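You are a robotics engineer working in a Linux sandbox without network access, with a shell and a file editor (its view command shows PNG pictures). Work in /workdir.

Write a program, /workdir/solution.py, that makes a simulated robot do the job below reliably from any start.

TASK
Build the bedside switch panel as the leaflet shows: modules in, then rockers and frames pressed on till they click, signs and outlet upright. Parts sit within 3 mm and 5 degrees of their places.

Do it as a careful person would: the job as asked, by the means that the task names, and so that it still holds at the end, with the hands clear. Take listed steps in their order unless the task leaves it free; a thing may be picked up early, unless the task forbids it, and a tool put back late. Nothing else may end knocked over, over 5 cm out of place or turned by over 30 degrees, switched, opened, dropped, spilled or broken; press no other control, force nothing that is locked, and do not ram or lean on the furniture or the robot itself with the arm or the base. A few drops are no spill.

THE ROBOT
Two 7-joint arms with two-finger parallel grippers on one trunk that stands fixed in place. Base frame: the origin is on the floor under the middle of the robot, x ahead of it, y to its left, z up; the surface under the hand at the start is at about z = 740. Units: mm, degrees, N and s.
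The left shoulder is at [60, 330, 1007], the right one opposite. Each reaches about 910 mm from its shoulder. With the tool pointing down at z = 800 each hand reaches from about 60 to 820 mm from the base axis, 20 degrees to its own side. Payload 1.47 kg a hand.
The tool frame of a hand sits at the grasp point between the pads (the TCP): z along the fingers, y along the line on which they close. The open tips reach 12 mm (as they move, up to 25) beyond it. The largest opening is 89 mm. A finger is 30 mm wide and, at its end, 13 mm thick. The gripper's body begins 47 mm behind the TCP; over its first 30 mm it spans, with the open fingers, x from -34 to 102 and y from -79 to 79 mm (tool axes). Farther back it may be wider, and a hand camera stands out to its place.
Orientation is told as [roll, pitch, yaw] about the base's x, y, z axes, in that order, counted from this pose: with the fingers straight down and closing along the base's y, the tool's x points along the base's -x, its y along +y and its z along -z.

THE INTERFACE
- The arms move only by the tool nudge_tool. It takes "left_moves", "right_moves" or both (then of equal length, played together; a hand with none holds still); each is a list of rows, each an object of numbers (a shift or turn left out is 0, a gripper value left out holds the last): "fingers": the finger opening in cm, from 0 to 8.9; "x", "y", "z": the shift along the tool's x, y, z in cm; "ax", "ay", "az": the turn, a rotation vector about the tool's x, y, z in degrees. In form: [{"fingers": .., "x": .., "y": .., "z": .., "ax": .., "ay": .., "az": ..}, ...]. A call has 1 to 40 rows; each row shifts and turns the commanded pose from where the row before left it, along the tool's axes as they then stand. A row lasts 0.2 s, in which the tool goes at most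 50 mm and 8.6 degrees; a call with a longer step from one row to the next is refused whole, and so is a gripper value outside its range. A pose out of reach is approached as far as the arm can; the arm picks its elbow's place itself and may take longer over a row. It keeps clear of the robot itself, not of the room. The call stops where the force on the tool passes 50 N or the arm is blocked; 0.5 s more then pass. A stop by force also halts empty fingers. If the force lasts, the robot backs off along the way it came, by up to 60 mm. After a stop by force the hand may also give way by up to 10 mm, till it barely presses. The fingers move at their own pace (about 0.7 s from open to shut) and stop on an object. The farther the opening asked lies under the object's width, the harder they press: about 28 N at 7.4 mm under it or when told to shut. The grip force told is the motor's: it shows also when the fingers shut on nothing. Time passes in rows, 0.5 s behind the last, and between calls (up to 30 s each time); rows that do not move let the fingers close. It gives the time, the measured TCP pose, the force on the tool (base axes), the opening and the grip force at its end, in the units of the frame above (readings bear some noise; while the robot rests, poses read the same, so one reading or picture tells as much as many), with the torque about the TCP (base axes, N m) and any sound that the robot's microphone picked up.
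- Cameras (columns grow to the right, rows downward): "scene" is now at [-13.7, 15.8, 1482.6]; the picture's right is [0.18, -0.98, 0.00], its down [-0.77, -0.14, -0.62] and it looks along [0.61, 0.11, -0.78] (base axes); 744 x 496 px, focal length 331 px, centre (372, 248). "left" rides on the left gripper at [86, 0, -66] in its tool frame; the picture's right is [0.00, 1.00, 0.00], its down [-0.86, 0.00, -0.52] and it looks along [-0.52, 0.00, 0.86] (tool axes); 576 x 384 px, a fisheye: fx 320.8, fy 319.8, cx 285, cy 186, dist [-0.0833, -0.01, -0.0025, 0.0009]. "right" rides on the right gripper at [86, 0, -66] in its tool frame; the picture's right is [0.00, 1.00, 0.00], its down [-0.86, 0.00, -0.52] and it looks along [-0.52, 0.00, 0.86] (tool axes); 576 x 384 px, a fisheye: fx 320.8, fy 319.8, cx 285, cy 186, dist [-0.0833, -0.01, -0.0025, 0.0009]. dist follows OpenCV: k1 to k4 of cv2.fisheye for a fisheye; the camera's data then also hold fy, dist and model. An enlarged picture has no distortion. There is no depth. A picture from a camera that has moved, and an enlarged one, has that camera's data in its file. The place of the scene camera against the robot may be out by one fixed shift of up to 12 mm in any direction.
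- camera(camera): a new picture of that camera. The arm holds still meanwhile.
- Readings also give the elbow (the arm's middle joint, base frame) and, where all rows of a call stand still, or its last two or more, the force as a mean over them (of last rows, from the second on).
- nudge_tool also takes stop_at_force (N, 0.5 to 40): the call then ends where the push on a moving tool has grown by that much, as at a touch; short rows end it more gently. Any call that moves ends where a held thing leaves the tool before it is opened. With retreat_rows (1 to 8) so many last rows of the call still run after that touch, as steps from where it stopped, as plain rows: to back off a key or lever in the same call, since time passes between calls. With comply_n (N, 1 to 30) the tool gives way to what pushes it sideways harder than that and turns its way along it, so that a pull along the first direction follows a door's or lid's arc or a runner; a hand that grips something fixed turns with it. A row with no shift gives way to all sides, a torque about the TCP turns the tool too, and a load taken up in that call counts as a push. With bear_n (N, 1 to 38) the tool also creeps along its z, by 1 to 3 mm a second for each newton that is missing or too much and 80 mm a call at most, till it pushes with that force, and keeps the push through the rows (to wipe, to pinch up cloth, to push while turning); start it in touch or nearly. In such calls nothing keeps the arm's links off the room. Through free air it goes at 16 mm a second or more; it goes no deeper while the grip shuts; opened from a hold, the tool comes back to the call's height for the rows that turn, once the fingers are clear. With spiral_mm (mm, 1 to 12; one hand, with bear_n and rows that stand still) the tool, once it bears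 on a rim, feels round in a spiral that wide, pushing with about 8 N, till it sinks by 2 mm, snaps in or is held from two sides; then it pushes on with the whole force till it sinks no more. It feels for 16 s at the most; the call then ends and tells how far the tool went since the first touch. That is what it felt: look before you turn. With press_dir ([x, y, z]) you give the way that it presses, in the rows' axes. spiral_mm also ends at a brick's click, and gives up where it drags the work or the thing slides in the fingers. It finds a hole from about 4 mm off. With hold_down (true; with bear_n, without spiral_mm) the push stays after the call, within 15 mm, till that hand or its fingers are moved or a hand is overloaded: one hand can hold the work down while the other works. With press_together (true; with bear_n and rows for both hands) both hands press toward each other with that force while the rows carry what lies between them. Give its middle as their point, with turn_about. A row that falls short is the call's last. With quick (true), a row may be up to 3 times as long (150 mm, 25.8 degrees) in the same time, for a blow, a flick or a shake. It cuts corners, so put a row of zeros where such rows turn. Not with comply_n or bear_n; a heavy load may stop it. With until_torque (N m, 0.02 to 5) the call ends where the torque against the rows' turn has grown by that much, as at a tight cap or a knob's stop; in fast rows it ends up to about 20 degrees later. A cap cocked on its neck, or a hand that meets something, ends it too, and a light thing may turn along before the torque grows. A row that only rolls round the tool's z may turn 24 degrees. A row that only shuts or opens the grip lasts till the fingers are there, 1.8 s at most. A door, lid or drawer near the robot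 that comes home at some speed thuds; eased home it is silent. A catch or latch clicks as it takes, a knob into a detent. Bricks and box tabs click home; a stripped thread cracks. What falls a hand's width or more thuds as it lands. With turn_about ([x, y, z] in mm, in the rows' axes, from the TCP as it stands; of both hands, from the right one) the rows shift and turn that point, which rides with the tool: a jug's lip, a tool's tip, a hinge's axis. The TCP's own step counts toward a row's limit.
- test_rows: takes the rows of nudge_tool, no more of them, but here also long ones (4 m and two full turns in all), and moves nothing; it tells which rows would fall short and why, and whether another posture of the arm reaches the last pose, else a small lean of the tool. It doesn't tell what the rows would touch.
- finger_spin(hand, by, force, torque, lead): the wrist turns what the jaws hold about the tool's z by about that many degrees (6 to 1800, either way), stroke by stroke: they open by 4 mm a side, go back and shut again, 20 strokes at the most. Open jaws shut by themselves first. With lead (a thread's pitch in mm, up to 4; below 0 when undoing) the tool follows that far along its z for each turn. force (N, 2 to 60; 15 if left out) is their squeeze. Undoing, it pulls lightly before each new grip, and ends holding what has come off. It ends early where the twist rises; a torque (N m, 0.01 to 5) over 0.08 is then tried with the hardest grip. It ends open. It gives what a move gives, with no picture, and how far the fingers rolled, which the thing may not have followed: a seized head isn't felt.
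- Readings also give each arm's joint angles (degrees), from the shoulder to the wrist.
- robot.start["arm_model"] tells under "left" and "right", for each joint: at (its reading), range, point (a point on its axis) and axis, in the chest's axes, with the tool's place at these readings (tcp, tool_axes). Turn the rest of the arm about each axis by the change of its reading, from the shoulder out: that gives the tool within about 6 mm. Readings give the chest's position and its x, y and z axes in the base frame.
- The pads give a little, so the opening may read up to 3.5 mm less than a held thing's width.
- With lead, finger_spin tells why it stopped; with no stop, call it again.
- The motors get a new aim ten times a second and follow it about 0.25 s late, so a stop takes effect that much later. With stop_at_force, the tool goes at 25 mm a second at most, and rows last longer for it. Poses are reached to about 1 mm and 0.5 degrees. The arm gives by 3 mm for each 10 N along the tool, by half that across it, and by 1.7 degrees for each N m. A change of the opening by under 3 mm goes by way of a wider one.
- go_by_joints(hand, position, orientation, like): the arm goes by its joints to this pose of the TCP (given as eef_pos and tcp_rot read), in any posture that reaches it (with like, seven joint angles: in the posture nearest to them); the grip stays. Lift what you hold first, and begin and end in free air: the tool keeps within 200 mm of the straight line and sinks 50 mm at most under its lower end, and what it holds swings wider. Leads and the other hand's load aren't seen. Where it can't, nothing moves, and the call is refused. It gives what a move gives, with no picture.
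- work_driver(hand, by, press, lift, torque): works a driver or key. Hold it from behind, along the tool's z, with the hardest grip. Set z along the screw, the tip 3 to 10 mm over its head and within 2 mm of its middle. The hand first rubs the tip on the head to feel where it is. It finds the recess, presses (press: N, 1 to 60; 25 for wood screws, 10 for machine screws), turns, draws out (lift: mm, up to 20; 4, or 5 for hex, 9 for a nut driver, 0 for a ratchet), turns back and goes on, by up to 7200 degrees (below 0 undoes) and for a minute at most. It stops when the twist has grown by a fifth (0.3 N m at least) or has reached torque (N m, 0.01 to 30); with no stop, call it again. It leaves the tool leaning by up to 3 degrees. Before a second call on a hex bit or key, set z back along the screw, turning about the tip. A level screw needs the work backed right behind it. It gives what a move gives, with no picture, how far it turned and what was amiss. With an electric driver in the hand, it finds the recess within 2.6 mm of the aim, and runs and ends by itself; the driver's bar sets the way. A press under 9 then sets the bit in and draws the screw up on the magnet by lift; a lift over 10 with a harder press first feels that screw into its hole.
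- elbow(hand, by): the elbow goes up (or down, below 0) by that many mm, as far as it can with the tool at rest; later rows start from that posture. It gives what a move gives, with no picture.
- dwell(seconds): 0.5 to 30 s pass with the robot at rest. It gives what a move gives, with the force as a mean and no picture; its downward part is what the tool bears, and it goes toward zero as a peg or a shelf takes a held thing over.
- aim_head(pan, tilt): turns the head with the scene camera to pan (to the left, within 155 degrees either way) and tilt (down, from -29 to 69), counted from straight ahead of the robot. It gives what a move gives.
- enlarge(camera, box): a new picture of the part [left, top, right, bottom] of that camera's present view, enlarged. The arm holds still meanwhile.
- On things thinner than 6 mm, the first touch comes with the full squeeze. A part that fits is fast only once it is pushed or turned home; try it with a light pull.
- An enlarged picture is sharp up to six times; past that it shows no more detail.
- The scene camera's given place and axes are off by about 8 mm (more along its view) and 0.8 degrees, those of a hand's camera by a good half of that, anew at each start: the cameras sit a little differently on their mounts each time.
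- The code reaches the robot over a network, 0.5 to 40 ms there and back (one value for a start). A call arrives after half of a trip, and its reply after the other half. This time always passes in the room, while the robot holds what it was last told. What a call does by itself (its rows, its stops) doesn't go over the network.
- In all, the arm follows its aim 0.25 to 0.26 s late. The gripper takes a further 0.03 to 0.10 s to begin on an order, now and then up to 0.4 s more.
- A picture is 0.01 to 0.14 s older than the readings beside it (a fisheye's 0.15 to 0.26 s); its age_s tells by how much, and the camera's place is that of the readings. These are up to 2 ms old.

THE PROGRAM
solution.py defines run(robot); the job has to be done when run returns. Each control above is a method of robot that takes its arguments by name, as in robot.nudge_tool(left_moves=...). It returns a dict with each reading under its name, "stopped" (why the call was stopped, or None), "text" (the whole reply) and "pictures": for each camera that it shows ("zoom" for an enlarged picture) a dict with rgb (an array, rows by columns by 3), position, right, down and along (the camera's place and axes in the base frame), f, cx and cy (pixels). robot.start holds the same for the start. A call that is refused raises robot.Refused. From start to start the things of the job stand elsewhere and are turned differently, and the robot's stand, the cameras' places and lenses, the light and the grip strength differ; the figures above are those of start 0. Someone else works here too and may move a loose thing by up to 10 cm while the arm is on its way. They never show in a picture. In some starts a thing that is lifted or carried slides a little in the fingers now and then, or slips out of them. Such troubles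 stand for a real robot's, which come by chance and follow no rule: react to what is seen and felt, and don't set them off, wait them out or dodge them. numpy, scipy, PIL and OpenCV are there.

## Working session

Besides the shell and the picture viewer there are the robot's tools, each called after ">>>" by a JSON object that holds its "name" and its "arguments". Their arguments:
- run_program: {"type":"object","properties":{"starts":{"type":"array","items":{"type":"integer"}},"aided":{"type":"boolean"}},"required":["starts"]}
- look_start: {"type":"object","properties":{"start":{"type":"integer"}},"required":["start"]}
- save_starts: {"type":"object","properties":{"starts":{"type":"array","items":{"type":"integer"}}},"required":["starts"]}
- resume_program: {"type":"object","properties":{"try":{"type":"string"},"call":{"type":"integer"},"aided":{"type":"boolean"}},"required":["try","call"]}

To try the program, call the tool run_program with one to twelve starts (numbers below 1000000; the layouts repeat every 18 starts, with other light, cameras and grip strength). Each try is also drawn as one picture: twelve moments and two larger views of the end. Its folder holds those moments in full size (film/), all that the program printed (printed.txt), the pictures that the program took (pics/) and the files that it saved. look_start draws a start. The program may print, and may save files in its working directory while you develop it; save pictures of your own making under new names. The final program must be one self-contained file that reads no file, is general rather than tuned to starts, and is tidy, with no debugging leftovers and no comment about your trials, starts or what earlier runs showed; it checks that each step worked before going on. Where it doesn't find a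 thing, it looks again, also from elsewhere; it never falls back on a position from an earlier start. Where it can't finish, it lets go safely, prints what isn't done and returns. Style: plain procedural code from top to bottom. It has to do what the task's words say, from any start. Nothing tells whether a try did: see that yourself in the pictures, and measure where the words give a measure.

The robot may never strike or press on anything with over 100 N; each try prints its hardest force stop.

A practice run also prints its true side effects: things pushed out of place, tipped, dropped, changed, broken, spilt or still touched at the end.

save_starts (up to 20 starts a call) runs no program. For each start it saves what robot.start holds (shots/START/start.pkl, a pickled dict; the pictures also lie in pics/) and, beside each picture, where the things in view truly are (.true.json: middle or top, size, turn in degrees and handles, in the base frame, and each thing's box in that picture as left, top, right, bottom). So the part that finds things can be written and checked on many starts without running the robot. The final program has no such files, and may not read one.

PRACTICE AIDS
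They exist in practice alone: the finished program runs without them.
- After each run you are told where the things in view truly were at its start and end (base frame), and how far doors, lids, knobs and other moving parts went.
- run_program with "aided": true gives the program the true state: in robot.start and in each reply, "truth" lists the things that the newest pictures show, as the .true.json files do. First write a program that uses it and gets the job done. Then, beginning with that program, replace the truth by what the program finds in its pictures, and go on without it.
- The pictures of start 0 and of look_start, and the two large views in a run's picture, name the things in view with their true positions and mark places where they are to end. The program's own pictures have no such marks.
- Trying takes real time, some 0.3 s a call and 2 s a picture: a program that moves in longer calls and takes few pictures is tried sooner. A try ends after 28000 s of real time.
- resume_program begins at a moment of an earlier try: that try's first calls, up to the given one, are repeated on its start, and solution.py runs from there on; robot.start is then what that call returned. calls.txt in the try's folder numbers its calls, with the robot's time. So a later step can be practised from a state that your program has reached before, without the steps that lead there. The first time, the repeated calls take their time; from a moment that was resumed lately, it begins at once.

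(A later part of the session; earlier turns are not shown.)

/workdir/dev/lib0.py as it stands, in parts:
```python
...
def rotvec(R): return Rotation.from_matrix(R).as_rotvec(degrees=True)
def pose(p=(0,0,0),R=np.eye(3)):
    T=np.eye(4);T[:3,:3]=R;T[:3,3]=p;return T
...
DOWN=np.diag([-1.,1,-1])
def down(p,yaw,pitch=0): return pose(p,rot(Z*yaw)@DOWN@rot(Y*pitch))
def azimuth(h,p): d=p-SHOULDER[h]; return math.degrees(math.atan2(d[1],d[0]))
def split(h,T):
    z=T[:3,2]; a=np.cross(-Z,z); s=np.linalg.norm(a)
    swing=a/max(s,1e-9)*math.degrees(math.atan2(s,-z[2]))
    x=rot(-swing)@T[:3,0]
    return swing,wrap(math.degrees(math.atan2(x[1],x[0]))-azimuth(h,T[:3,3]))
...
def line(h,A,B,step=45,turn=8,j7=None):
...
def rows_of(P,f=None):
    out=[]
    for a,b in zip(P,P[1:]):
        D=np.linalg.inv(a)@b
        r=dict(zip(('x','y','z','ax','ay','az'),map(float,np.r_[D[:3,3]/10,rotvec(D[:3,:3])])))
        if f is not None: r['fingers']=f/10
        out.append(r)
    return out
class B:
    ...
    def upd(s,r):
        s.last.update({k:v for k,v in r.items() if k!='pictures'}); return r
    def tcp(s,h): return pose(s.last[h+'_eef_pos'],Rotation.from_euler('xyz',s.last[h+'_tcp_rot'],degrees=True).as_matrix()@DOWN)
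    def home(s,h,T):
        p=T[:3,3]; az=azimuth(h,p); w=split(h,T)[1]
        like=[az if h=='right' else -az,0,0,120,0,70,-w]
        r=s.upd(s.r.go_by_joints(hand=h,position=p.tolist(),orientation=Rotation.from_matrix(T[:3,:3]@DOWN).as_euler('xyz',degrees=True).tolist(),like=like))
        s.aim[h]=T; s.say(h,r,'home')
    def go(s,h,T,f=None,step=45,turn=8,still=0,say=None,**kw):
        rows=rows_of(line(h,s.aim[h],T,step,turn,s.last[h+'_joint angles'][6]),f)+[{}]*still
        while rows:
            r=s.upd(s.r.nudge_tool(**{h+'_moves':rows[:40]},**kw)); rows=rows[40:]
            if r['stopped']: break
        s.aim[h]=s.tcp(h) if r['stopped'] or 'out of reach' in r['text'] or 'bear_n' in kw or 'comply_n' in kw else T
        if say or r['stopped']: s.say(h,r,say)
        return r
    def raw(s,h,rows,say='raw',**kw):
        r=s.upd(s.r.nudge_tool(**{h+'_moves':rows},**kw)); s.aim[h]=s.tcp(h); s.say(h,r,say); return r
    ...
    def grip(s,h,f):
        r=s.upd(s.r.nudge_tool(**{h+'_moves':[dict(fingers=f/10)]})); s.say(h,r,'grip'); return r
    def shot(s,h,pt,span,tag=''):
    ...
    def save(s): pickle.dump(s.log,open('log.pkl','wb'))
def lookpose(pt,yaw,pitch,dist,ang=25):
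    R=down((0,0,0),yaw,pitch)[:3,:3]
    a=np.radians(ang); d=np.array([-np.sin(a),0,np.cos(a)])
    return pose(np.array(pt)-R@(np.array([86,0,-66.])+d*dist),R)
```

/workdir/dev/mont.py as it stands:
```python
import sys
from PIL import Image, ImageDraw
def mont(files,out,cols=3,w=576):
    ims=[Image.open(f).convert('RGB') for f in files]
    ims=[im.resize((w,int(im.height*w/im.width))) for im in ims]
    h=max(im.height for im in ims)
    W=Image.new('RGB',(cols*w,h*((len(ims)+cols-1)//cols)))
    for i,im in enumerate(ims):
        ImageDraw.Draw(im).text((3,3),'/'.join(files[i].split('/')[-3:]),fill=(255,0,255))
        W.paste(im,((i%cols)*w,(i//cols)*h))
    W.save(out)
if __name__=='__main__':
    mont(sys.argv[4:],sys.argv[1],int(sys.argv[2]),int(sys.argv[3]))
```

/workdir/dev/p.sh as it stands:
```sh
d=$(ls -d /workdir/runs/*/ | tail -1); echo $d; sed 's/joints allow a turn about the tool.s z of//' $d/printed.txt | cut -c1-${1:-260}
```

View /workdir/pics/m.png

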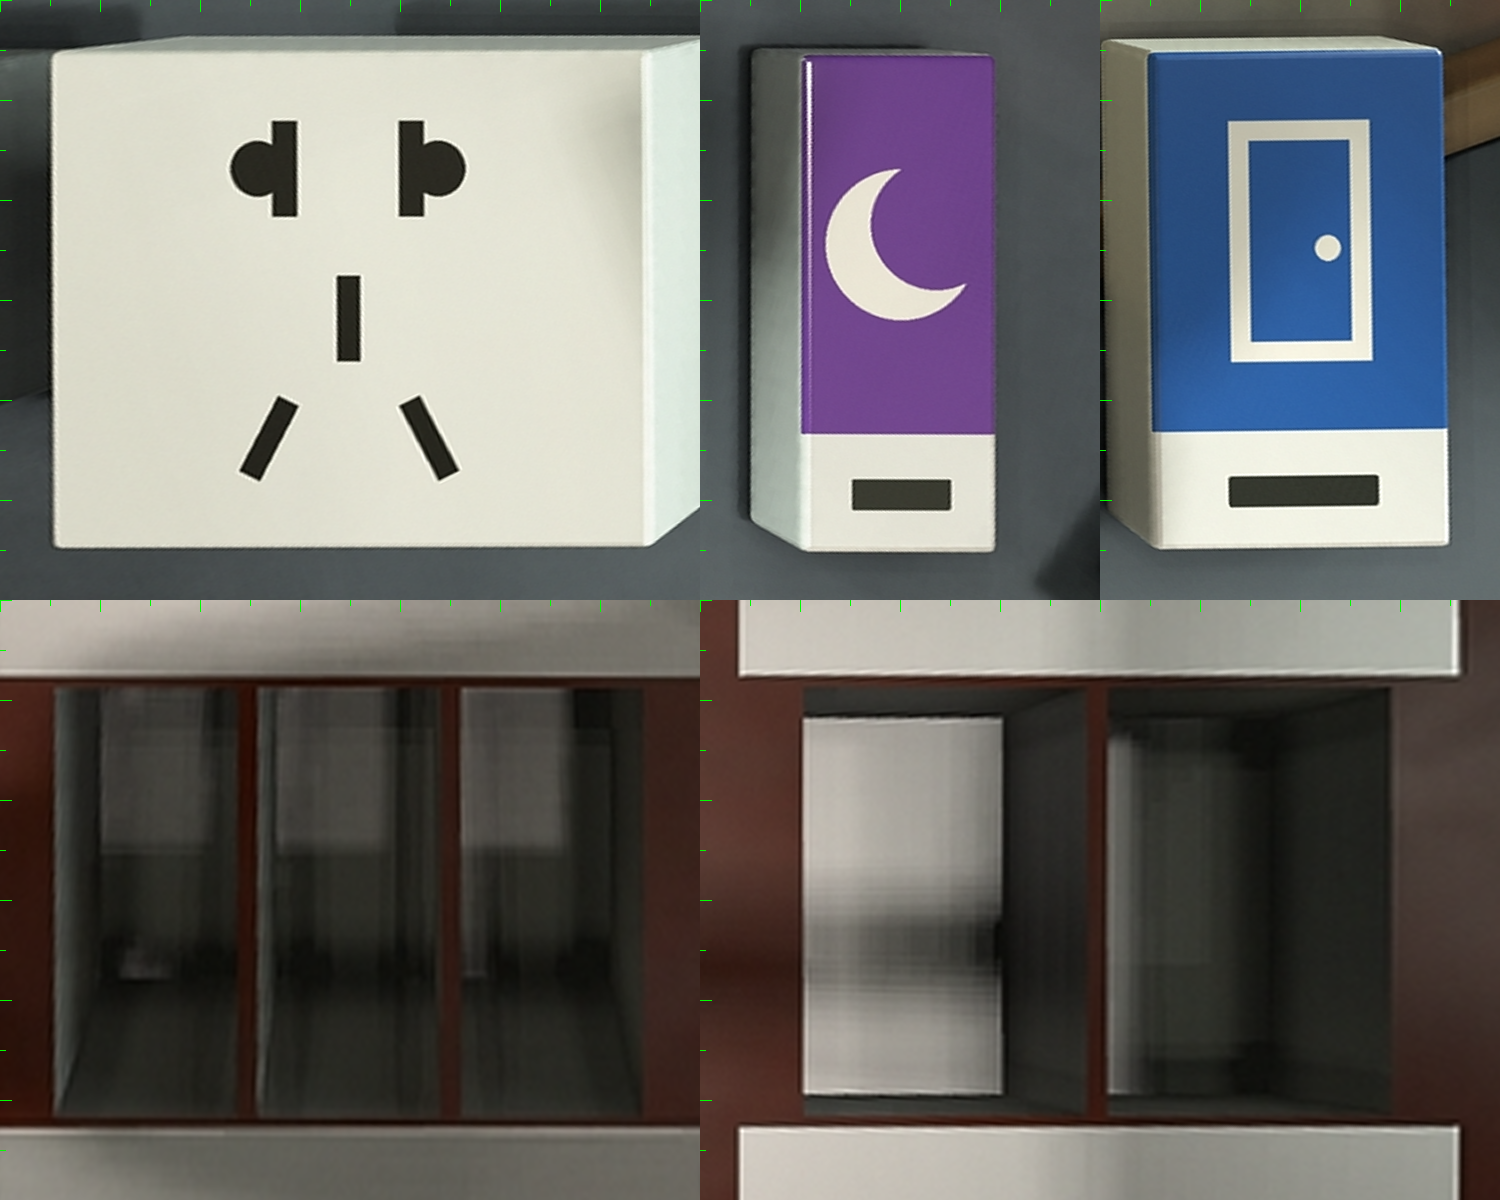

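```bash
cd /workdir; cat >> dev/lib0.py <<'EOF'
def exact(b,h,T,f=None,tol=.4,n=5,say='exact'):
    r=b.go(h,T,f,still=2)
    for i in range(n):
        e=T[:3,3]-b.tcp(h)[:3,3]
        if np.linalg.norm(e*[1,1,.6])<tol: break
        r=b.go(h,pose(b.aim[h][:3,3]+e*(.9 if i==0 else .6),T[:3,:3]),still=1)
    print(say,i,np.round(b.tcp(h)[:3,3]-T[:3,3],1),np.round(rotvec(b.tcp(h)[:3,:3]@T[:3,:3].T),1))
    return r
def rel(b,h,d,**kw): return b.go(h,pose(b.aim[h][:3,3]+d,b.aim[h][:3,:3]),**kw)
EOF
cat > solution.py <<'EOF'
import sys
sys.path.insert(0,'/workdir/dev')
from lib0 import *
def run(robot):
    b=B(robot); h='right'
    b.home('left',down([330,560,1020],-140))
    b.home('right',down([450,-100,950],-90))
    def slot(x): return np.array([430.66,139.5-x,776.2])
    def put(name,p,yaw,tip,S,z0,zend,w,off=0,ty=-90):
        G=down([p[0],p[1],748.3+tip+23.2],yaw); G=G@pose([off,0,0])
        b.go(h,pose([0,0,60])@G,f=66); b.go(h,pose([0,0,20])@G,step=20)
        exact(b,h,G)
        b.grip(h,w-7.5)
        g=b.tcp(h)
        rel(b,h,[0,0,80],say='lift')
        P=down([S[0],S[1],S[2]+z0+tip+23.2],ty)@pose([off,0,0])
        b.go(h,pose([0,0,40])@P)
        exact(b,h,pose([0,0,5])@P)
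        b.shot(h,S+[0,0,z0+10],280,'held_'+name)
        r=rel(b,h,[0,0,-5-z0+zend-3],step=1.5,stop_at_force=6,say='down')
        print('bottom at',b.tcp(h)[2,3]-23.2-tip-S[2])
        if b.tcp(h)[2,3]-23.2-tip-S[2]>zend+5:
            b.raw(h,[{}]*3,bear_n=10,spiral_mm=3)
            print('bottom at',b.tcp(h)[2,3]-23.2-tip-S[2])
        for F in (5,10,15,20):
            r=b.raw(h,[{}]*4,bear_n=F,say=f'bear{F}'); print('bottom at',b.tcp(h)[2,3]-23.2-tip-S[2])
            if 'click' in r['text']: break
        b.grip(h,62)
        rel(b,h,[0,0,40],say='up',still=2)
        b.shot(h,S+[0,0,8],200,'put_'+name)
    put('wsm',[548.64,-15.5],-90,23,slot(-44.5-15.2),0,-22,49)
    put('nsm',[530.5,119.7],-90,23,slot(44.5+20.3),0,-22,49)
    put('om',[548.8,-93.4],-90,25,slot(133.5),0,-22,50)
    put('wr',[660.5,-102.5],-109.4,1.5,slot(-44.5-15.2),12,6,50)
    put('nr',[543.6,71.6],127.3,1.5,slot(44.5+20.3),12,6,50)
    b.go(h,lookpose([440,-170,756],-90,0,190),still=3); b.shot(h,[440,-170,756],250,'cf')
    b.go(h,lookpose([430,150,790],180,0,190,45),still=3); b.shot(h,[430,150,790],250,'done')
    b.save()
EOF
```

```text
(no output)
```

>>> {"name": "run_program", "arguments": {"starts": [0]}}

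```text
start 0: the program ran to its end; ended at 216 s after 136 calls; force stops 1, the hardest at 51 N; side effects: none; picture: runs/009_start0/film.png
truly, at the start (base frame, mm): wide switch module middle [550.0, 354.0, 767.0], turned 79.0 degrees; wide switch module middle [548.0, -15.0, 767.0], turned -90.0 degrees; wide switch module middle [685.0, 423.0, 763.0], turned 149.0 degrees; wide switch module middle [706.0, 84.0, 755.0], turned -178.0 degrees; narrow switch module middle [706.0, 346.0, 749.0], turned 37.0 degrees; narrow switch module middle [530.0, 120.0, 767.0], turned -90.0 degrees; narrow switch module middle [445.0, 557.0, 752.0], turned 100.0 degrees; outlet module middle [548.0, -93.0, 768.0], turned -90.0 degrees; wide rocker middle [668.0, -156.0, 754.0], turned -98.0 degrees; wide rocker middle [628.0, 280.0, 754.0], turned -90.0 degrees; wide rocker middle [660.0, -102.0, 754.0], turned -109.0 degrees; wide rocker middle [642.0, 216.0, 754.0], turned -135.0 degrees; narrow rocker middle [620.0, 397.0, 754.0], turned 164.0 degrees; narrow rocker middle [618.0, 144.0, 754.0], turned -124.0 degrees; narrow rocker middle [543.0, 72.0, 754.0], turned 127.0 degrees; cover frame middle [425.0, 425.0, 756.0], turned -90.0 degrees
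truly, at the end (base frame, mm): wide switch module middle [550.0, 354.0, 767.0], turned 79.0 degrees; wide switch module middle [435.0, 206.0, 773.0], turned -90.0 degrees; wide switch module middle [686.0, 423.0, 762.0], turned 150.0 degrees; wide switch module middle [706.0, 84.0, 755.0], turned -178.0 degrees; narrow switch module middle [706.0, 346.0, 749.0], turned 37.0 degrees; narrow switch module middle [427.0, 77.0, 795.0], turned -92.0 degrees; narrow switch module middle [445.0, 557.0, 752.0], turned 100.0 degrees; outlet module middle [581.0, -148.0, 768.0], turned -97.0 degrees; wide rocker middle [668.0, -156.0, 754.0], turned -98.0 degrees; wide rocker middle [628.0, 280.0, 754.0], turned -90.0 degrees; wide rocker middle [428.0, 202.0, 793.0], turned -90.0 degrees; wide rocker middle [642.0, 216.0, 754.0], turned -135.0 degrees; narrow rocker middle [620.0, 397.0, 754.0], turned 164.0 degrees; narrow rocker middle [618.0, 144.0, 754.0], turned -124.0 degrees; narrow rocker middle [434.0, 80.0, 815.0], turned -91.0 degrees; cover frame middle [425.0, 425.0, 756.0], turned -90.0 degrees
 -90.0] err [ -2.   -3.4 -16.7] F [-0.4, 0.2, -0.5] op 61.6 0.1 
None 168.8 (236) r [543.1, 69.5, 769.8] [0.7, 0.1, 127.2] err [0. 0. 0.] F [0.5, -1.3, 2.9] op 65.1 0.0 ['stopped in row 2 (right hand): the held thing left the tool; the commanded pose is now the measured one']
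exact 4 [ 0.3  0.3 -1. ] [-0.1  0.  -0. ]
grip 173.0 (240) r [544.1, 71.9, 773.0] [0.1, 0.0, 127.3] err [ 1.2  1.1 -0.3] F [0.7, -0.3, 0.2] op 50.3 27.3 
lift 173.9 (241) r [540.3, 72.0, 850.8] [0.3, 0.1, 127.3] err [-2.6  1.2 -2.5] F [0.0, -0.4, -0.8] op 50.3 27.8 
None 181.0 (250) r [434.5, 77.1, 830.5] [-0.5, 0.6, -89.7] err [0. 0. 0.] F [-0.5, -1.2, 4.4] op 50.1 27.2 ['stops so far: 1, the hardest at 51 N', 'stopped in row 2 (right hand): the force on the tool passed its limit at 51 N (the readings are from after the stop); the commanded pose is now the measured one']
exact 4 [ 3.6  2.3 12.3] [0.6 0.4 0. ]
down 184.9 (259) r [434.6, 77.2, 830.5] [-0.6, 0.5, -89.9] err [0. 0. 0.] F [-0.8, -0.4, 3.5] op 50.1 27.1 ['stops so far: 1, the hardest at 51 N', "stopped in row 3 (right hand): the force on the tool changed by as much as was asked; the commanded pose now lies on the row's line, as far along as the tool got"]
bottom at 29.59999999999991
raw 201.8 (288) r [434.4, 80.9, 830.2] [-0.7, 0.6, -90.2] err [0. 0. 0.] F [-2.1, -1.3, 7.9] op 50.1 27.1 ['the right tool went since the first touch: [-0.3, 3.4, -0.1]', 'stops so far: 1, the hardest at 51 N']
bottom at 29.299999999999955
bear5 203.1 (291) r [434.4, 80.7, 830.2] [-0.5, 0.7, -90.3] err [0. 0. 0.] F [-0.7, -0.9, 5.3] op 50.1 26.9 ['stops so far: 1, the hardest at 51 N']
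bottom at 29.299999999999955
bear10 204.4 (293) r [434.5, 80.9, 830.1] [-0.7, 0.7, -90.2] err [0. 0. 0.] F [-2.9, -0.3, 10.2] op 50.1 26.7 ['stops so far: 1, the hardest at 51 N']
bottom at 29.199999999999932
bear15 205.7 (295) r [434.6, 80.9, 830.0] [-0.8, 0.7, -90.2] err [0. 0. 0.] F [-1.7, -1.9, 15.5] op 50.1 27.8 ['stops so far: 1, the hardest at 51 N']
bottom at 29.09999999999991
bear20 207.0 (297) r [434.7, 81.0, 829.9] [-0.9, 0.6, -90.2] err [0. 0. 0.] F [-3.2, -4.0, 20.2] op 50.1 27.2 ['stops so far: 1, the hardest at 51 N']
bottom at 28.999999999999886
grip 209.2 (300) r [434.5, 81.0, 829.7] [-0.9, 0.6, -90.1] err [-0.2  0.  -0.2] F [-0.2, -0.5, -0.1] op 62.6 0.2 ['stops so far: 1, the hardest at 51 N']
up 210.3 (301) r [435.7, 80.3, 859.1] [-0.5, 0.6, -90.1] err [  1.   -0.7 -10.8] F [0.0, 0.1, -0.2] op 62.6 0.1 ['stops so far: 1, the hardest at 51 N']
```

```bash
cd /workdir; dev/p.sh 330 | head -48;  python3 dev/mont.py pics/m.png 4 460 $(ls runs/009_start0/pics/*zoom.png)
```

```text
/workdir/runs/009_start0/
home 3.8 (3) l [330.3, 559.8, 1019.8] [-0.1, 0.3, -139.9] err [ 0.3 -0.2 -0.2] F [0.3, 0.1, -0.6] op 88.7 0.0 
home 6.2 (4) r [450.0, -100.3, 949.9] [-0.1, 0.1, -90.0] err [ 0.  -0.3 -0.1] F [0.0, -0.8, 0.4] op 88.6 0.1 
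exact 4 [-0.5 -0.5 -0.2] [0.1 0.1 0. ]
grip 17.2 (14) r [548.1, -16.0, 794.3] [-0.1, 0.1, -90.0] err [ 0.2  0.  -0.6] F [-0.2, 0.0, 0.3] op 49.1 27.9 
lift 18.2 (17) r [549.6, -15.5, 877.6] [0.0, 0.1, -90.0] err [1.7 0.5 2.7] F [-0.5, 1.1, 0.0] op 49.1 26.9 
exact 1 [ 0.   0.  -0.6] [ 0.  -0.3  0.1]
down 24.1 (24) r [432.2, 200.8, 822.3] [0.3, 0.0, -89.9] err [0. 0. 0.] F [-0.3, -0.3, 0.4] op 49.1 27.2 ["stopped in row 8 (right hand): the force on the tool changed by as much as was asked; the commanded pose now lies on the row's line, as far along as the tool got"]
bottom at -0.10000000000013642
raw 30.4 (34) r [428.5, 198.8, 801.4] [-0.1, -0.2, -89.5] err [0. 0. 0.] F [-0.1, 0.4, 0.7] op 49.1 27.3 ['the right tool went since the first touch: [-3.7, -2.1, -20.9]', 'stopped in row 3 (right hand): it sank and bears again, or is held from two sides; the commanded pose is now the measured one']
bottom at -21.000000000000114
bear5 31.7 (36) r [428.6, 199.1, 801.2] [0.0, -0.1, -89.5] err [0. 0. 0.] F [-2.9, -3.3, 5.2] op 49.1 27.6 
bottom at -21.200000000000045
bear10 33.0 (38) r [428.8, 199.3, 801.2] [0.0, -0.1, -89.5] err [0. 0. 0.] F [-3.0, -4.9, 8.6] op 49.1 27.3 
bottom at -21.200000000000045
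bear15 34.3 (40) r [429.0, 199.4, 801.0] [0.0, -0.1, -89.5] err [0. 0. 0.] F [-5.5, -8.2, 14.4] op 49.1 27.9 
bottom at -21.40000000000009
bear20 35.6 (42) r [429.0, 199.5, 800.9] [0.0, 0.0, -89.5] err [0. 0. 0.] F [-6.1, -10.1, 20.5] op 49.1 27.9 
bottom at -21.500000000000114
grip 37.4 (44) r [428.8, 199.2, 800.9] [0.0, 0.0, -89.5] err [-0.2 -0.3  0. ] F [0.3, 0.3, 0.8] op 61.9 0.0 
up 38.5 (45) r [431.5, 201.2, 827.5] [-0.1, -0.1, -89.5] err [  2.5   1.7 -13.4] F [-0.7, -0.4, 0.4] op 61.9 0.0 
exact 4 [ 0.5 -0.4  0.9] [-0.1  1.3  0.6]
grip 48.6 (58) r [527.8, 125.0, 799.8] [-1.5, 0.4, -89.4] err [-0.5  2.7  8.7] F [-8.7, -5.0, 28.4] op 49.1 27.4 
lift 49.7 (59) r [526.1, 120.6, 858.5] [-0.3, -0.1, -90.2] err [ -2.2  -1.7 -12.6] F [-0.3, 0.1, 0.6] op 49.1 26.2 
exact 4 [0.1 0.2 0.8] [ 1.1 -0.3 -0.1]
down 58.0 (72) r [430.7, 74.4, 828.5] [0.1, 0.9, -90.1] err [0. 0. 0.] F [-0.5, -0.8, 2.1] op 49.1 26.5 ["stopped in row 4 (right hand): the force on the tool changed by as much as was asked; the commanded pose now lies on the row's line, as far along as the tool got"]
bottom at 6.099999999999909
raw 74.9 (96) r [427.8, 74.2, 828.6] [0.4, 1.0, -89.6] err [0. 0. 0.] F [1.2, -0.9, 9.1] op 49.1 25.8 ['the right tool went since the first touch: [-3.1, -0.4, 0.1]']
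bottom at 6.199999999999932
bear5 76.2 (99) r [426.5, 73.7, 828.3] [0.5, 1.1, -90.1] err [0. 0. 0.] F [0.7, -0.2, 5.4] op 49.1 26.0 
bottom at 5.899999999999864
bear10 77.5 (101) r [426.6, 74.1, 828.1] [0.3, 1.0, -90.0] err [0. 0. 0.] F [-1.4, -1.7, 9.4] op 49.1 26.3 
bottom at 5.699999999999932
bear15 78.8 (104) r [427.0, 74.8, 828.3] [0.0, 0.9, -89.9] err [0. 0. 0.] F [-1.7, -2.8, 15.1] op 49.1 26.2 
bottom at 5.899999999999864
bear20 80.2 (106) r [427.3, 75.3, 828.3] [0.0, 1.0, -89.9] err [0. 0. 0.] F [-2.1, -3.8, 20.2] op 49.1 26.5 
bottom at 5.899999999999864
grip 81.9 (109) r [427.0, 75.5, 828.2] [0.0, 1.0, -89.9] err [-0.3  0.2 -0.1] F [0.4, 0.1, 0.3] op 62.1 0.0 
up 83.0 (109) r [424.7, 74.8, 855.2] [0.1, 1.0, -89.9] err [ -2.6  -0.5 -13.1] F [-0.7, -0.4, -0.7] op 62.1 0.0 
exact 4 [-0.6 -0.1 -0.4] [ 0.1 -0.3 -0.3]
grip 93.7 (121) r [548.2, -93.5, 796.1] [0.3, 0.1, -90.3] err [ -2.5  -2.1 -10. ] F [-0.4, -0.5, -0.6] op 42.8 0.2 
lift 94.6 (122) r [549.0, -96.3, 874.0] [0.3, 0.1, -90.3] err [ -1.7  -4.9 -12.1] F [-0.5, -0.4, 0.4] op 42.8 0.1 
exact 4 [ 0.1 -0.4  1. ] [ 0.1 -0.3 -0.3]
down 106.2 (132) r [431.5, 5.4, 801.7] [0.2, 0.0, -90.3] err [ -0.3  -1.8 -10.1] F [-0.4, -1.2, 2.9] op 43.0 0.8 
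bottom at -22.700000000000045
bear5 107.5 (134) r [431.5, 5.4, 801.7] [0.2, 0.1, -90.3] err [0. 0. 0.] F [-0.5, -1.6, 5.9] op 43.0 1.1 
bottom at -22.700000000000045
bear10 109.4 (137) r [430.7, 6.2, 802.0] [0.0, 0.1, -90.1] err [0. 0. 0.] F [-5.4, -1.9, 10.9] op 42.3 2.6 
```

View /workdir/pics/m.png

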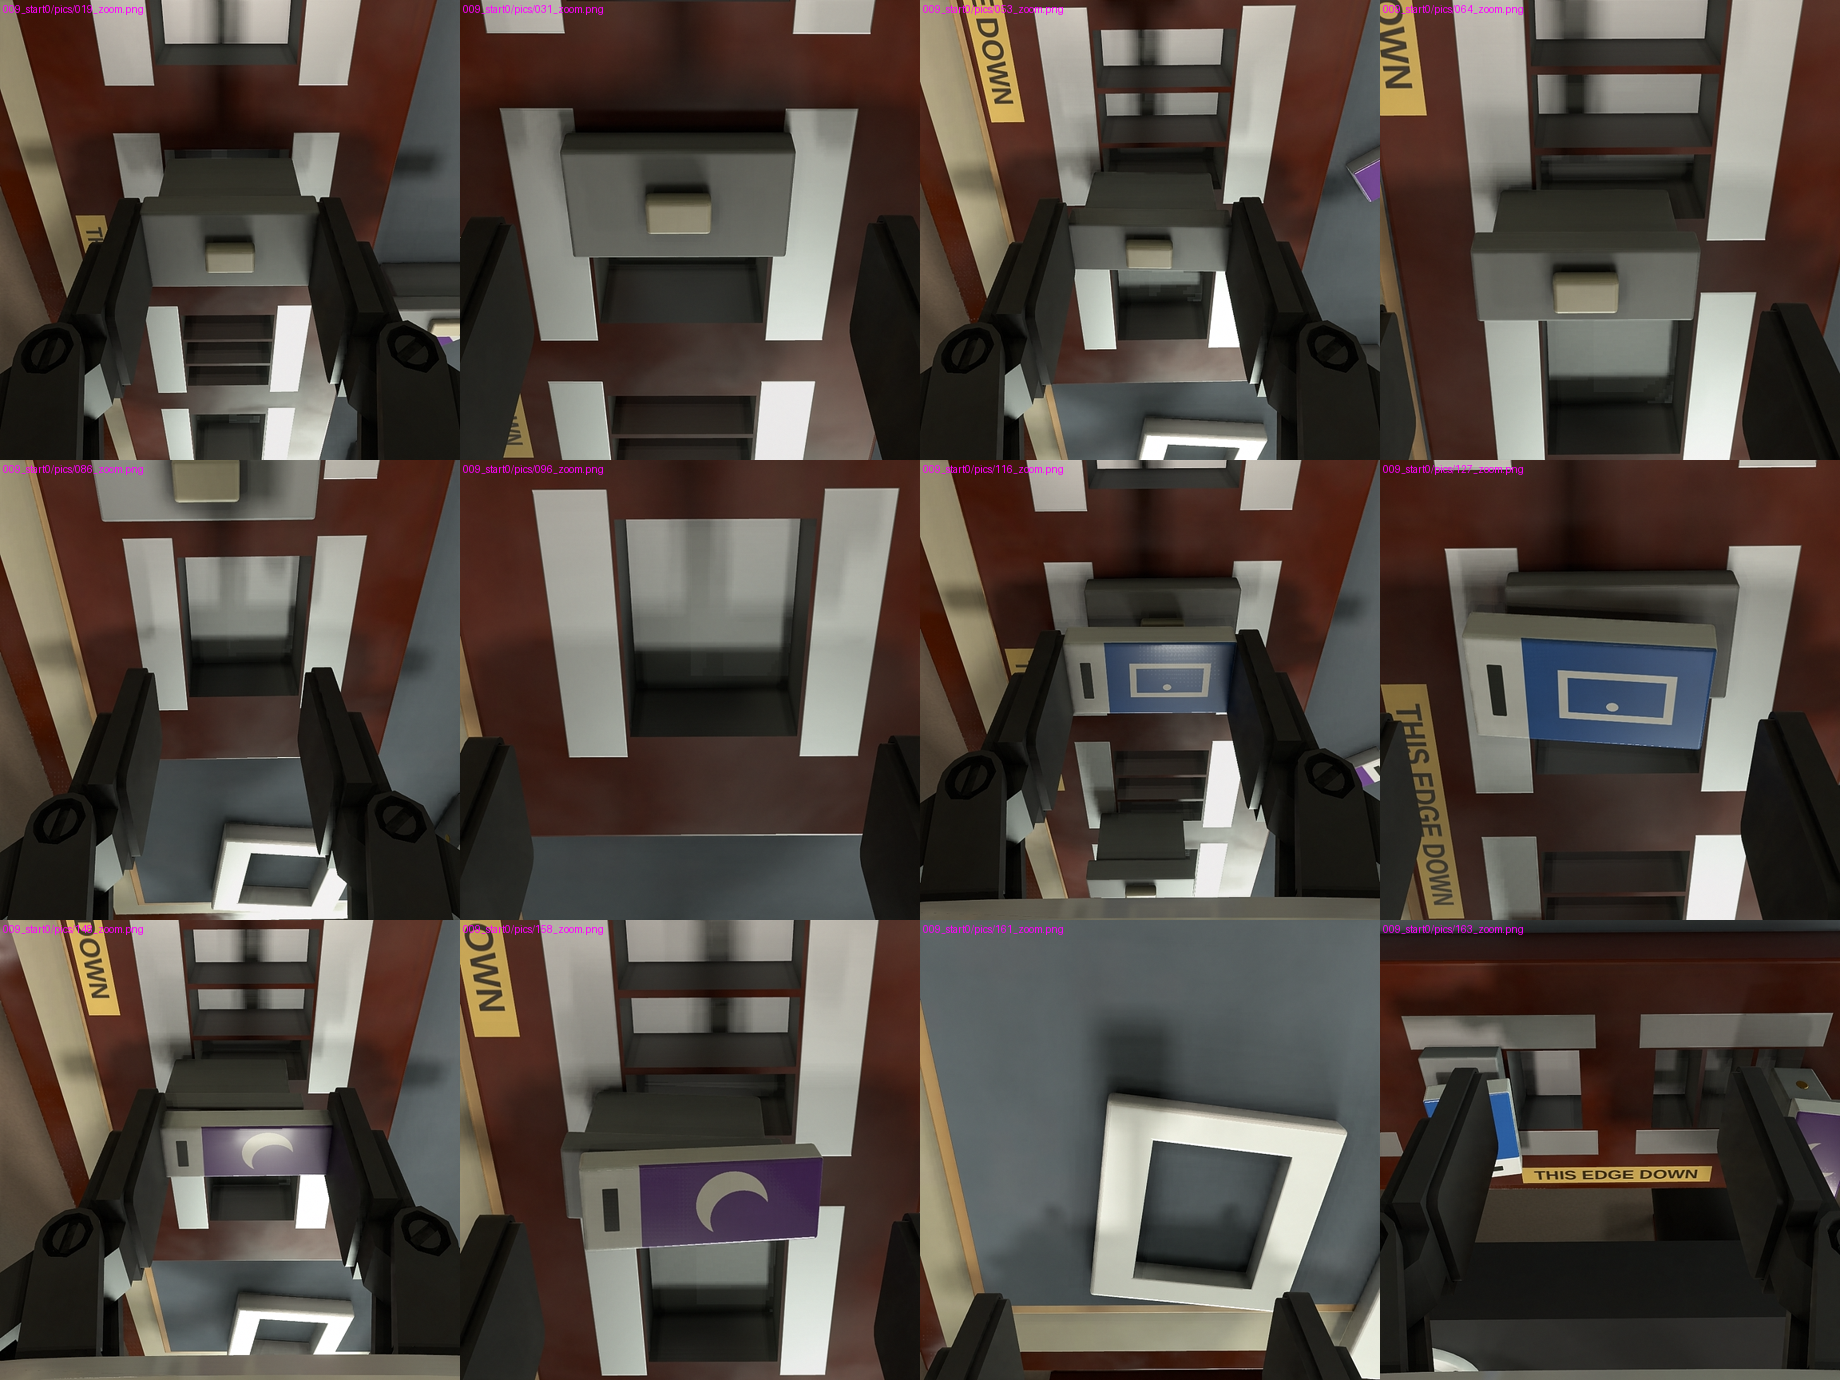

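```bash
cd /workdir; dev/p.sh 250 | sed -n '49,76p' | grep -v "^bottom"; python3 - <<'EOF'
import inspect
print(open('/workdir/runs/009_start0/calls.txt').read()[:600])
EOF
```

```text
bear15 110.7 (139) r [431.3, 6.2, 801.8] [-0.1, 0.1, -90.1] err [0. 0. 0.] F [-3.5, -3.5, 14.6] op 42.3 2.9 
bear20 112.3 (142) r [432.0, 6.8, 802.0] [-0.2, 0.0, -89.8] err [0. 0. 0.] F [-1.2, -0.2, 0.4] op 42.3 0.0 ['stopped in row 4 (right hand): the held thing left the tool; the commanded pose is now the measured one']
grip 113.2 (143) r [432.1, 6.7, 802.0] [-0.2, 0.0, -89.9] err [ 0.1 -0.1  0. ] F [-0.1, 0.7, 0.1] op 62.1 0.1 
up 114.3 (144) r [432.3, 5.5, 843.0] [-0.2, 0.0, -89.8] err [ 0.3 -1.3  1. ] F [0.2, -0.5, 0.1] op 62.1 0.0 
exact 4 [0.3 0.  0.8] [ 0.1 -0.1 -0. ]
grip 124.2 (155) r [660.8, -102.5, 773.8] [0.1, 0.1, -109.4] err [ 0.4 -0.8  0.7] F [0.7, 0.5, -0.4] op 50.0 27.7 
lift 125.1 (156) r [661.5, -103.4, 849.7] [0.0, 0.1, -109.4] err [ 1.1 -1.7 -3.4] F [0.5, -0.2, -0.9] op 50.0 27.7 
exact 4 [ 0.3 -1.4 -0.6] [ 0.1  0.  -0. ]
down 135.3 (170) r [431.8, 198.4, 813.2] [0.0, 0.2, -90.0] err [0. 0. 0.] F [-0.2, -0.3, 1.1] op 50.0 28.0 ["stopped in row 8 (right hand): the force on the tool changed by as much as was asked; the commanded pose now lies on the row's line, as far a
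raw 152.4 (209) r [429.6, 199.1, 813.0] [0.7, 0.3, -90.7] err [0. 0. 0.] F [2.6, -2.2, 9.4] op 50.0 28.3 ['the right tool went since the first touch: [-2.5, -0.4, -0.2]']
bear5 153.7 (212) r [427.8, 199.3, 813.1] [0.2, 0.4, -90.4] err [0. 0. 0.] F [1.2, -0.5, 5.6] op 50.0 27.1 
bear10 155.0 (215) r [427.7, 199.7, 812.9] [0.2, 0.5, -90.4] err [0. 0. 0.] F [0.6, -2.3, 8.7] op 50.0 27.9 
bear15 156.4 (218) r [427.7, 201.1, 812.9] [0.6, 0.7, -90.1] err [0. 0. 0.] F [-0.6, -2.3, 13.4] op 50.0 28.1 
bear20 157.7 (221) r [428.2, 202.0, 812.6] [0.8, 0.9, -90.0] err [0. 0. 0.] F [-3.0, -3.7, 19.2] op 50.0 27.1 
grip 159.0 (224) r [428.0, 201.7, 811.9] [0.8, 0.9, -90.0] err [-0.2 -0.3 -0.7] F [-0.6, -0.5, 0.9] op 61.6 0.1 
up 160.1 (225) r [426.2, 198.6, 835.9] [-0.1, 0.2, -90.0] err [ -2.   -3.4 -16.7] F [-0.4, 0.2, -0.5] op 61.6 0.1 
None 168.8 (236) r [543.1, 69.5, 769.8] [0.7, 0.1, 127.2] err [0. 0. 0.] F [0.5, -1.3, 2.9] op 65.1 0.0 ['stopped in row 2 (right hand): the held thing left the tool; the commanded pose is now the measured one']
exact 4 [ 0.3  0.3 -1. ] [-0.1  0.  -0. ]
grip 173.0 (240) r [544.1, 71.9, 773.0] [0.1, 0.0, 127.3] err [ 1.2  1.1 -0.3] F [0.7, -0.3, 0.2] op 50.3 27.3 
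1 3.8 s go_by_joints
2 6.2 s go_by_joints
3 8.3 s nudge_tool
4 9.4 s nudge_tool
5 10.5 s nudge_tool
6 11.4 s nudge_tool
7 13.1 s nudge_tool
8 13.9 s nudge_tool
9 14.9 s nudge_tool
10 15.8 s nudge_tool
11 17.2 s nudge_tool
12 18.2 s nudge_tool
13 19.9 s nudge_tool
14 21.1 s nudge_tool
15 22.0 s nudge_tool
16 22.0 s enlarge
17 24.1 s nudge_tool
18 30.4 s nudge_tool
19 31.7 s nudge_tool
20 33.0 s nudge_tool
21 34.3 s nudge_tool
22 35.6 s nudge_tool
23 37.4 s nudge_tool
24 38.5 s nudge_tool
25 38.5 s enlarge
26 39.7 s nudge_tool
27 40.7 s nudge_tool
28 41.8 s nudge_tool
29 43.2 s nudge_tool
30 44.
```

```bash
cd /workdir; cat > solution.py <<'EOF'
import sys
sys.path.insert(0,'/workdir/dev')
from lib0 import *
def run(robot):
    b=B(robot); h='right'; rng=np.random.default_rng(0)
    b.home('right',down([450,-100,900],-90))
    def err(T): return np.round(np.r_[b.tcp(h)[:3,3]-T[:3,3],rotvec(b.tcp(h)[:3,:3]@T[:3,:3].T)],1).tolist()
    def tgt(): return down([430+rng.uniform(-50,50),rng.uniform(-50,100),870+rng.uniform(-10,10)],-90+rng.uniform(-20,20))
    for i in range(4):
        T=tgt(); b.go(h,T); e0=err(T); b.upd(robot.dwell(seconds=.5)); e1=err(T); b.upd(robot.nudge_tool(right_moves=[{}]*5)); print('fast',e0,e1,err(T))
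    for i in range(5):
        T=tgt(); P=line(h,b.aim[h],pose([0,0,12])@T)+[pose([0,0,z])@T for z in (12,8,5,3,1.5,.7,.3,0)]
        b.upd(robot.nudge_tool(right_moves=rows_of(P))); b.aim[h]=T; e0=err(T); b.upd(robot.dwell(seconds=.5)); print('ease',e0,err(T))
    for i in range(5):
        T=tgt(); P=line(h,b.aim[h],pose([0,0,12])@T)+[pose([0,0,z])@T for z in (12,12,12,12,0)]
        b.upd(robot.nudge_tool(right_moves=rows_of(P))); b.aim[h]=T; e0=err(T); b.upd(robot.dwell(seconds=.5)); print('step',e0,err(T))
    def gbj(T):
        b.upd(robot.go_by_joints(hand=h,position=T[:3,3].tolist(),orientation=Rotation.from_matrix(T[:3,:3]@DOWN).as_euler('xyz',degrees=True).tolist(),like=b.last[h+'_joint angles'])); b.aim[h]=T
    for i in range(5):
        T=tgt(); gbj(T); e0=err(T); t=b.last['time_s']; T=pose([0,0,-6])@T; gbj(T); print('gbj',e0,err(T),b.last['time_s']-t)
    for i in range(24):
        T=pose([0,0,-1])@T; b.go(h,T); print(err(T),b.last[h+'_joint angles'])
    print(time.time()-b.t0,b.last['time_s'])
EOF
```

```text
(no output)
```

>>> {"name": "run_program", "arguments": {"starts": [0]}}

```text
start 0: the program ran to its end; ended at 79 s after 67 calls; force stops 0; side effects: none; picture: runs/010_start0/film.png
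truly, at the start (base frame, mm): wide switch module middle [550.0, 354.0, 767.0], turned 79.0 degrees; wide switch module middle [548.0, -15.0, 767.0], turned -90.0 degrees; wide switch module middle [685.0, 423.0, 763.0], turned 149.0 degrees; wide switch module middle [706.0, 84.0, 755.0], turned -178.0 degrees; narrow switch module middle [706.0, 346.0, 749.0], turned 37.0 degrees; narrow switch module middle [530.0, 120.0, 767.0], turned -90.0 degrees; narrow switch module middle [445.0, 557.0, 752.0], turned 100.0 degrees; outlet module middle [548.0, -93.0, 768.0], turned -90.0 degrees; wide rocker middle [668.0, -156.0, 754.0], turned -98.0 degrees; wide rocker middle [628.0, 280.0, 754.0], turned -90.0 degrees; wide rocker middle [660.0, -102.0, 754.0], turned -109.0 degrees; wide rocker middle [642.0, 216.0, 754.0], turned -135.0 degrees; narrow rocker middle [620.0, 397.0, 754.0], turned 164.0 degrees; narrow rocker middle [618.0, 144.0, 754.0], turned -124.0 degrees; narrow rocker middle [543.0, 72.0, 754.0], turned 127.0 degrees; cover frame middle [425.0, 425.0, 756.0], turned -90.0 degrees
truly, at the end (base frame, mm): wide switch module middle [550.0, 354.0, 767.0], turned 79.0 degrees; wide switch module middle [548.0, -15.0, 767.0], turned -90.0 degrees; wide switch module middle [685.0, 423.0, 763.0], turned 149.0 degrees; wide switch module middle [706.0, 84.0, 755.0], turned -178.0 degrees; narrow switch module middle [706.0, 346.0, 749.0], turned 37.0 degrees; narrow switch module middle [530.0, 120.0, 767.0], turned -90.0 degrees; narrow switch module middle [445.0, 557.0, 752.0], turned 100.0 degrees; outlet module middle [548.0, -93.0, 768.0], turned -90.0 degrees; wide rocker middle [668.0, -156.0, 754.0], turned -98.0 degrees; wide rocker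 middle [628.0, 280.0, 754.0], turned -90.0 degrees; wide rocker middle [660.0, -102.0, 754.0], turned -109.0 degrees; wide rocker middle [642.0, 216.0, 754.0], turned -135.0 degrees; narrow rocker middle [620.0, 397.0, 754.0], turned 164.0 degrees; narrow rocker middle [618.0, 144.0, 754.0], turned -124.0 degrees; narrow rocker middle [543.0, 72.0, 754.0], turned 127.0 degrees; cover frame middle [425.0, 425.0, 756.0], turned -90.0 degrees
 -1.1, -0.1, -0.0, -0.1]
step [-0.0, 1.7, -1.3, -0.1, 0.0, 0.0] [0.2, 1.5, -1.3, 0.0, 0.0, 0.0]
step [-2.3, -0.5, -2.3, -0.1, -0.1, -0.0] [-2.7, -0.3, -2.3, -0.0, -0.1, -0.0]
gbj [-0.2, 0.6, -0.4, 0.0, 0.0, 0.0] [-0.1, 0.4, 0.4, 0.1, 0.1, 0.0] 0.7999999999999972
gbj [-0.8, -0.9, 0.5, 0.0, -0.2, 0.1] [0.5, -0.1, 0.3, -0.1, -0.1, -0.0] 0.6999999999999957
gbj [-0.7, 0.1, -0.9, -0.0, 0.1, -0.1] [0.2, 0.0, 0.2, 0.1, 0.0, -0.2] 0.6999999999999957
gbj [-0.0, 1.2, 0.0, -0.1, -0.0, 0.1] [0.4, -0.0, -0.3, -0.1, -0.0, 0.1] 1.6000000000000014
gbj [-0.2, 0.0, -0.1, 0.1, 0.3, -0.0] [0.2, 0.3, 0.1, 0.1, 0.3, -0.0] 0.7999999999999972
[0.2, 0.1, 1.2, 0.1, 0.3, -0.0] [51.5, 23.0, -2.5, 104.2, 1.6, 52.9, -38.8]
[-0.0, 0.4, 0.1, 0.1, 0.3, -0.0] [51.4, 23.3, -2.5, 104.2, 1.6, 52.7, -38.8]
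[1.6, -0.5, 0.1, 0.1, 0.3, -0.0] [51.3, 23.3, -2.5, 104.2, 1.6, 52.5, -39.0]
[1.5, -0.5, 1.1, 0.1, 0.3, -0.0] [51.3, 23.3, -2.5, 104.2, 1.6, 52.5, -39.0]
[0.3, -0.7, 1.1, 0.1, 0.2, -0.0] [51.4, 23.3, -2.5, 104.5, 1.6, 52.3, -38.9]
[0.4, -0.5, 1.2, 0.1, 0.3, -0.0] [51.3, 23.4, -2.5, 104.5, 1.6, 52.2, -38.9]
[0.3, -0.5, 0.9, 0.1, 0.3, -0.0] [51.3, 23.5, -2.5, 104.6, 1.6, 52.0, -38.9]
[0.2, -0.7, 0.9, 0.1, 0.3, -0.0] [51.3, 23.5, -2.5, 104.7, 1.6, 51.9, -38.9]
[0.3, -0.6, 0.6, 0.1, 0.3, -0.0] [51.3, 23.6, -2.4, 104.8, 1.6, 51.7, -38.9]
[0.1, -0.6, 0.7, 0.1, 0.3, -0.0] [51.3, 23.7, -2.4, 104.8, 1.6, 51.5, -38.9]
[0.3, -0.6, 0.5, 0.1, 0.3, -0.0] [51.3, 23.8, -2.4, 104.9, 1.6, 51.4, -38.9]
[0.4, -0.7, 0.4, 0.1, 0.3, -0.0] [51.3, 23.9, -2.4, 104.9, 1.6, 51.3, -38.9]
[0.1, 0.5, 0.3, 0.1, 0.3, -0.0] [51.3, 24.1, -2.4, 104.8, 1.6, 51.2, -38.8]
[0.1, 0.2, -0.8, 0.1, 0.3, -0.0] [51.3, 24.3, -2.3, 104.9, 1.6, 50.9, -38.8]
[-0.1, 0.3, -0.9, 0.1, 0.3, -0.0] [51.3, 24.4, -2.3, 104.9, 1.6, 50.7, -38.8]
[0.1, 0.3, -1.0, 0.1, 0.3, -0.0] [51.3, 24.5, -2.3, 105.0, 1.6, 50.6, -38.8]
[0.2, 0.0, -1.4, 0.1, 0.3, -0.0] [51.3, 24.6, -2.3, 105.1, 1.6, 50.4, -38.8]
[0.2, 0.1, -1.3, 0.1, 0.3, -0.0] [51.3, 24.7, -2.3, 105.2, 1.6, 50.2, -38.8]
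[0.2, 0.2, -0.2, 0.1, 0.3, -0.0] [51.3, 24.7, -2.3, 105.2, 1.6, 50.2, -38.8]
[-0.1, 0.2, -0.2, 0.1, 0.3, -0.0] [51.3, 24.8, -2.3, 105.2, 1.6, 50.1, -38.8]
[-0.1, 0.2, 0.9, 0.1, 0.3, -0.0] [51.3, 24.7, -2.3, 105.2, 1.6, 50.1, -38.8]
[-0.0, 0.1, -0.3, 0.1, 0.3, -0.0] [51.3, 24.9, -2.3, 105.3, 1.6, 49.9, -38.9]
[-0.1, -0.1, -0.8, 0.1, 0.3, -0.0] [51.2, 25.0, -2.3, 105.4, 1.6, 49.7, -38.9]
[-0.1, 0.0, 0.4, 0.1, 0.3, -0.0] [51.2, 25.0, -2.3, 105.4, 1.6, 49.7, -38.9]
66.64497137069702 78.8
```

```bash
cd /workdir; dev/p.sh 250 | head -24
```

```text
/workdir/runs/010_start0/
home 2.5 (2) r [450.1, -99.9, 899.6] [0.0, 0.1, -90.2] err [ 0.1  0.1 -0.4] F [-1.0, -0.6, -0.8] op 88.6 0.1 
fast [-2.0, -0.2, -0.2, -0.2, 0.2, -0.1] [-1.9, -0.3, 0.1, -0.1, 0.1, 0.0] [-1.9, -0.3, 0.1, -0.1, 0.1, 0.0]
fast [0.2, -1.8, 0.2, -0.3, 0.0, 0.3] [0.4, -2.0, 0.4, -0.2, -0.0, 0.1] [0.4, -2.0, 0.4, -0.2, -0.0, 0.1]
fast [1.1, -0.1, 0.1, 0.0, 0.1, -0.0] [1.1, -0.2, -0.1, -0.1, 0.1, 0.1] [1.1, -0.2, -0.1, -0.1, 0.1, 0.1]
fast [-0.1, 3.1, 2.9, 0.1, -0.2, 0.1] [-0.1, 3.8, 2.6, 0.1, -0.2, 0.1] [-0.1, 3.8, 2.7, 0.1, -0.2, 0.1]
ease [1.1, 0.7, -1.6, 0.0, 0.1, -0.0] [1.1, 0.7, -1.5, 0.0, 0.1, -0.0]
ease [-0.5, -0.8, 0.5, -0.0, 0.2, 0.1] [-0.5, -0.8, 0.6, -0.0, 0.2, 0.1]
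ease [-0.1, -0.7, -0.3, 0.0, -0.1, 0.1] [-0.0, -0.6, -0.2, 0.0, -0.1, 0.1]
ease [-0.8, 0.7, -0.6, 0.0, 0.0, 0.0] [-0.7, 0.7, -0.4, 0.0, 0.0, 0.0]
ease [-1.1, 1.0, 0.6, 0.1, -0.0, -0.0] [-1.1, 0.9, 0.6, 0.1, -0.0, -0.0]
step [0.1, -0.2, 1.7, 0.1, -0.0, -0.0] [0.1, -0.2, 1.7, 0.1, -0.0, -0.0]
step [-2.5, 1.4, -0.4, 0.1, -0.1, -0.1] [-2.6, 1.5, -0.2, 0.1, -0.1, -0.1]
step [0.3, 2.8, -0.4, -0.1, -0.1, -0.1] [0.0, 2.6, -1.1, -0.1, -0.0, -0.1]
step [-0.0, 1.7, -1.3, -0.1, 0.0, 0.0] [0.2, 1.5, -1.3, 0.0, 0.0, 0.0]
step [-2.3, -0.5, -2.3, -0.1, -0.1, -0.0] [-2.7, -0.3, -2.3, -0.0, -0.1, -0.0]
gbj [-0.2, 0.6, -0.4, 0.0, 0.0, 0.0] [-0.1, 0.4, 0.4, 0.1, 0.1, 0.0] 0.7999999999999972
gbj [-0.8, -0.9, 0.5, 0.0, -0.2, 0.1] [0.5, -0.1, 0.3, -0.1, -0.1, -0.0] 0.6999999999999957
gbj [-0.7, 0.1, -0.9, -0.0, 0.1, -0.1] [0.2, 0.0, 0.2, 0.1, 0.0, -0.2] 0.6999999999999957
gbj [-0.0, 1.2, 0.0, -0.1, -0.0, 0.1] [0.4, -0.0, -0.3, -0.1, -0.0, 0.1] 1.6000000000000014
gbj [-0.2, 0.0, -0.1, 0.1, 0.3, -0.0] [0.2, 0.3, 0.1, 0.1, 0.3, -0.0] 0.7999999999999972
[0.2, 0.1, 1.2, 0.1, 0.3, -0.0] [51.5, 23.0, -2.5, 104.2, 1.6, 52.9, -38.8]
[-0.0, 0.4, 0.1, 0.1, 0.3, -0.0] [51.4, 23.3, -2.5, 104.2, 1.6, 52.7, -38.8]
[1.6, -0.5, 0.1, 0.1, 0.3, -0.0] [51.3, 23.3, -2.5, 104.2, 1.6, 52.5, -39.0]
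```

```bash
cd /workdir; cat > solution.py <<'EOF'
import sys
sys.path.insert(0,'/workdir/dev')
from lib0 import *
def run(robot):
    b=B(robot)
    for h,s in (('left',1),('right',-1)):
        T=down([230,s*600,1060],-s*110); p=T[:3,3]; az=azimuth(h,p); w=split(h,T)[1]
        robot.go_by_joints(hand=h,position=p.tolist(),orientation=[0,0,-s*110],like=[-s*az,-30,0,140,0,80,-w])
    robot.aim_head(pan=5,tilt=55)
    r=robot.camera(camera='scene'); c=r['pictures']['scene']; out=[c]; truth=r.get('truth')
    P=np.array([[x,y,740] for x,ys in ((170,(-480,560)),(880,(-560,660))) for y in ys])
    q=(P-c['position'])@np.array([c['right'],c['down'],c['along']]).T; u=q[:,:2]/q[:,2:]*c['f']+[c['cx'],c['cy']]
    lo=np.maximum(u.min(0),0);hi=np.minimum(u.max(0),[744,496]); 
    size=np.array([744,496])*c['f']/1300; n=np.ceil((hi-lo)/size).astype(int)
    for y in np.linspace(lo[1],hi[1]-size[1],n[1]):
        for x in np.linspace(lo[0],hi[0]-size[0],n[0]):
            out.append(robot.enlarge(camera='scene',box=[int(x),int(y),int(x+size[0]),int(y+size[1])])['pictures']['zoom'])
    pickle.dump((out,truth),open('scene.pkl','wb'))
    print(n,(hi-lo)/size,round(time.time()%10000),round(time.time()-b.t0))
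EOF
```

```text
(no output)
```

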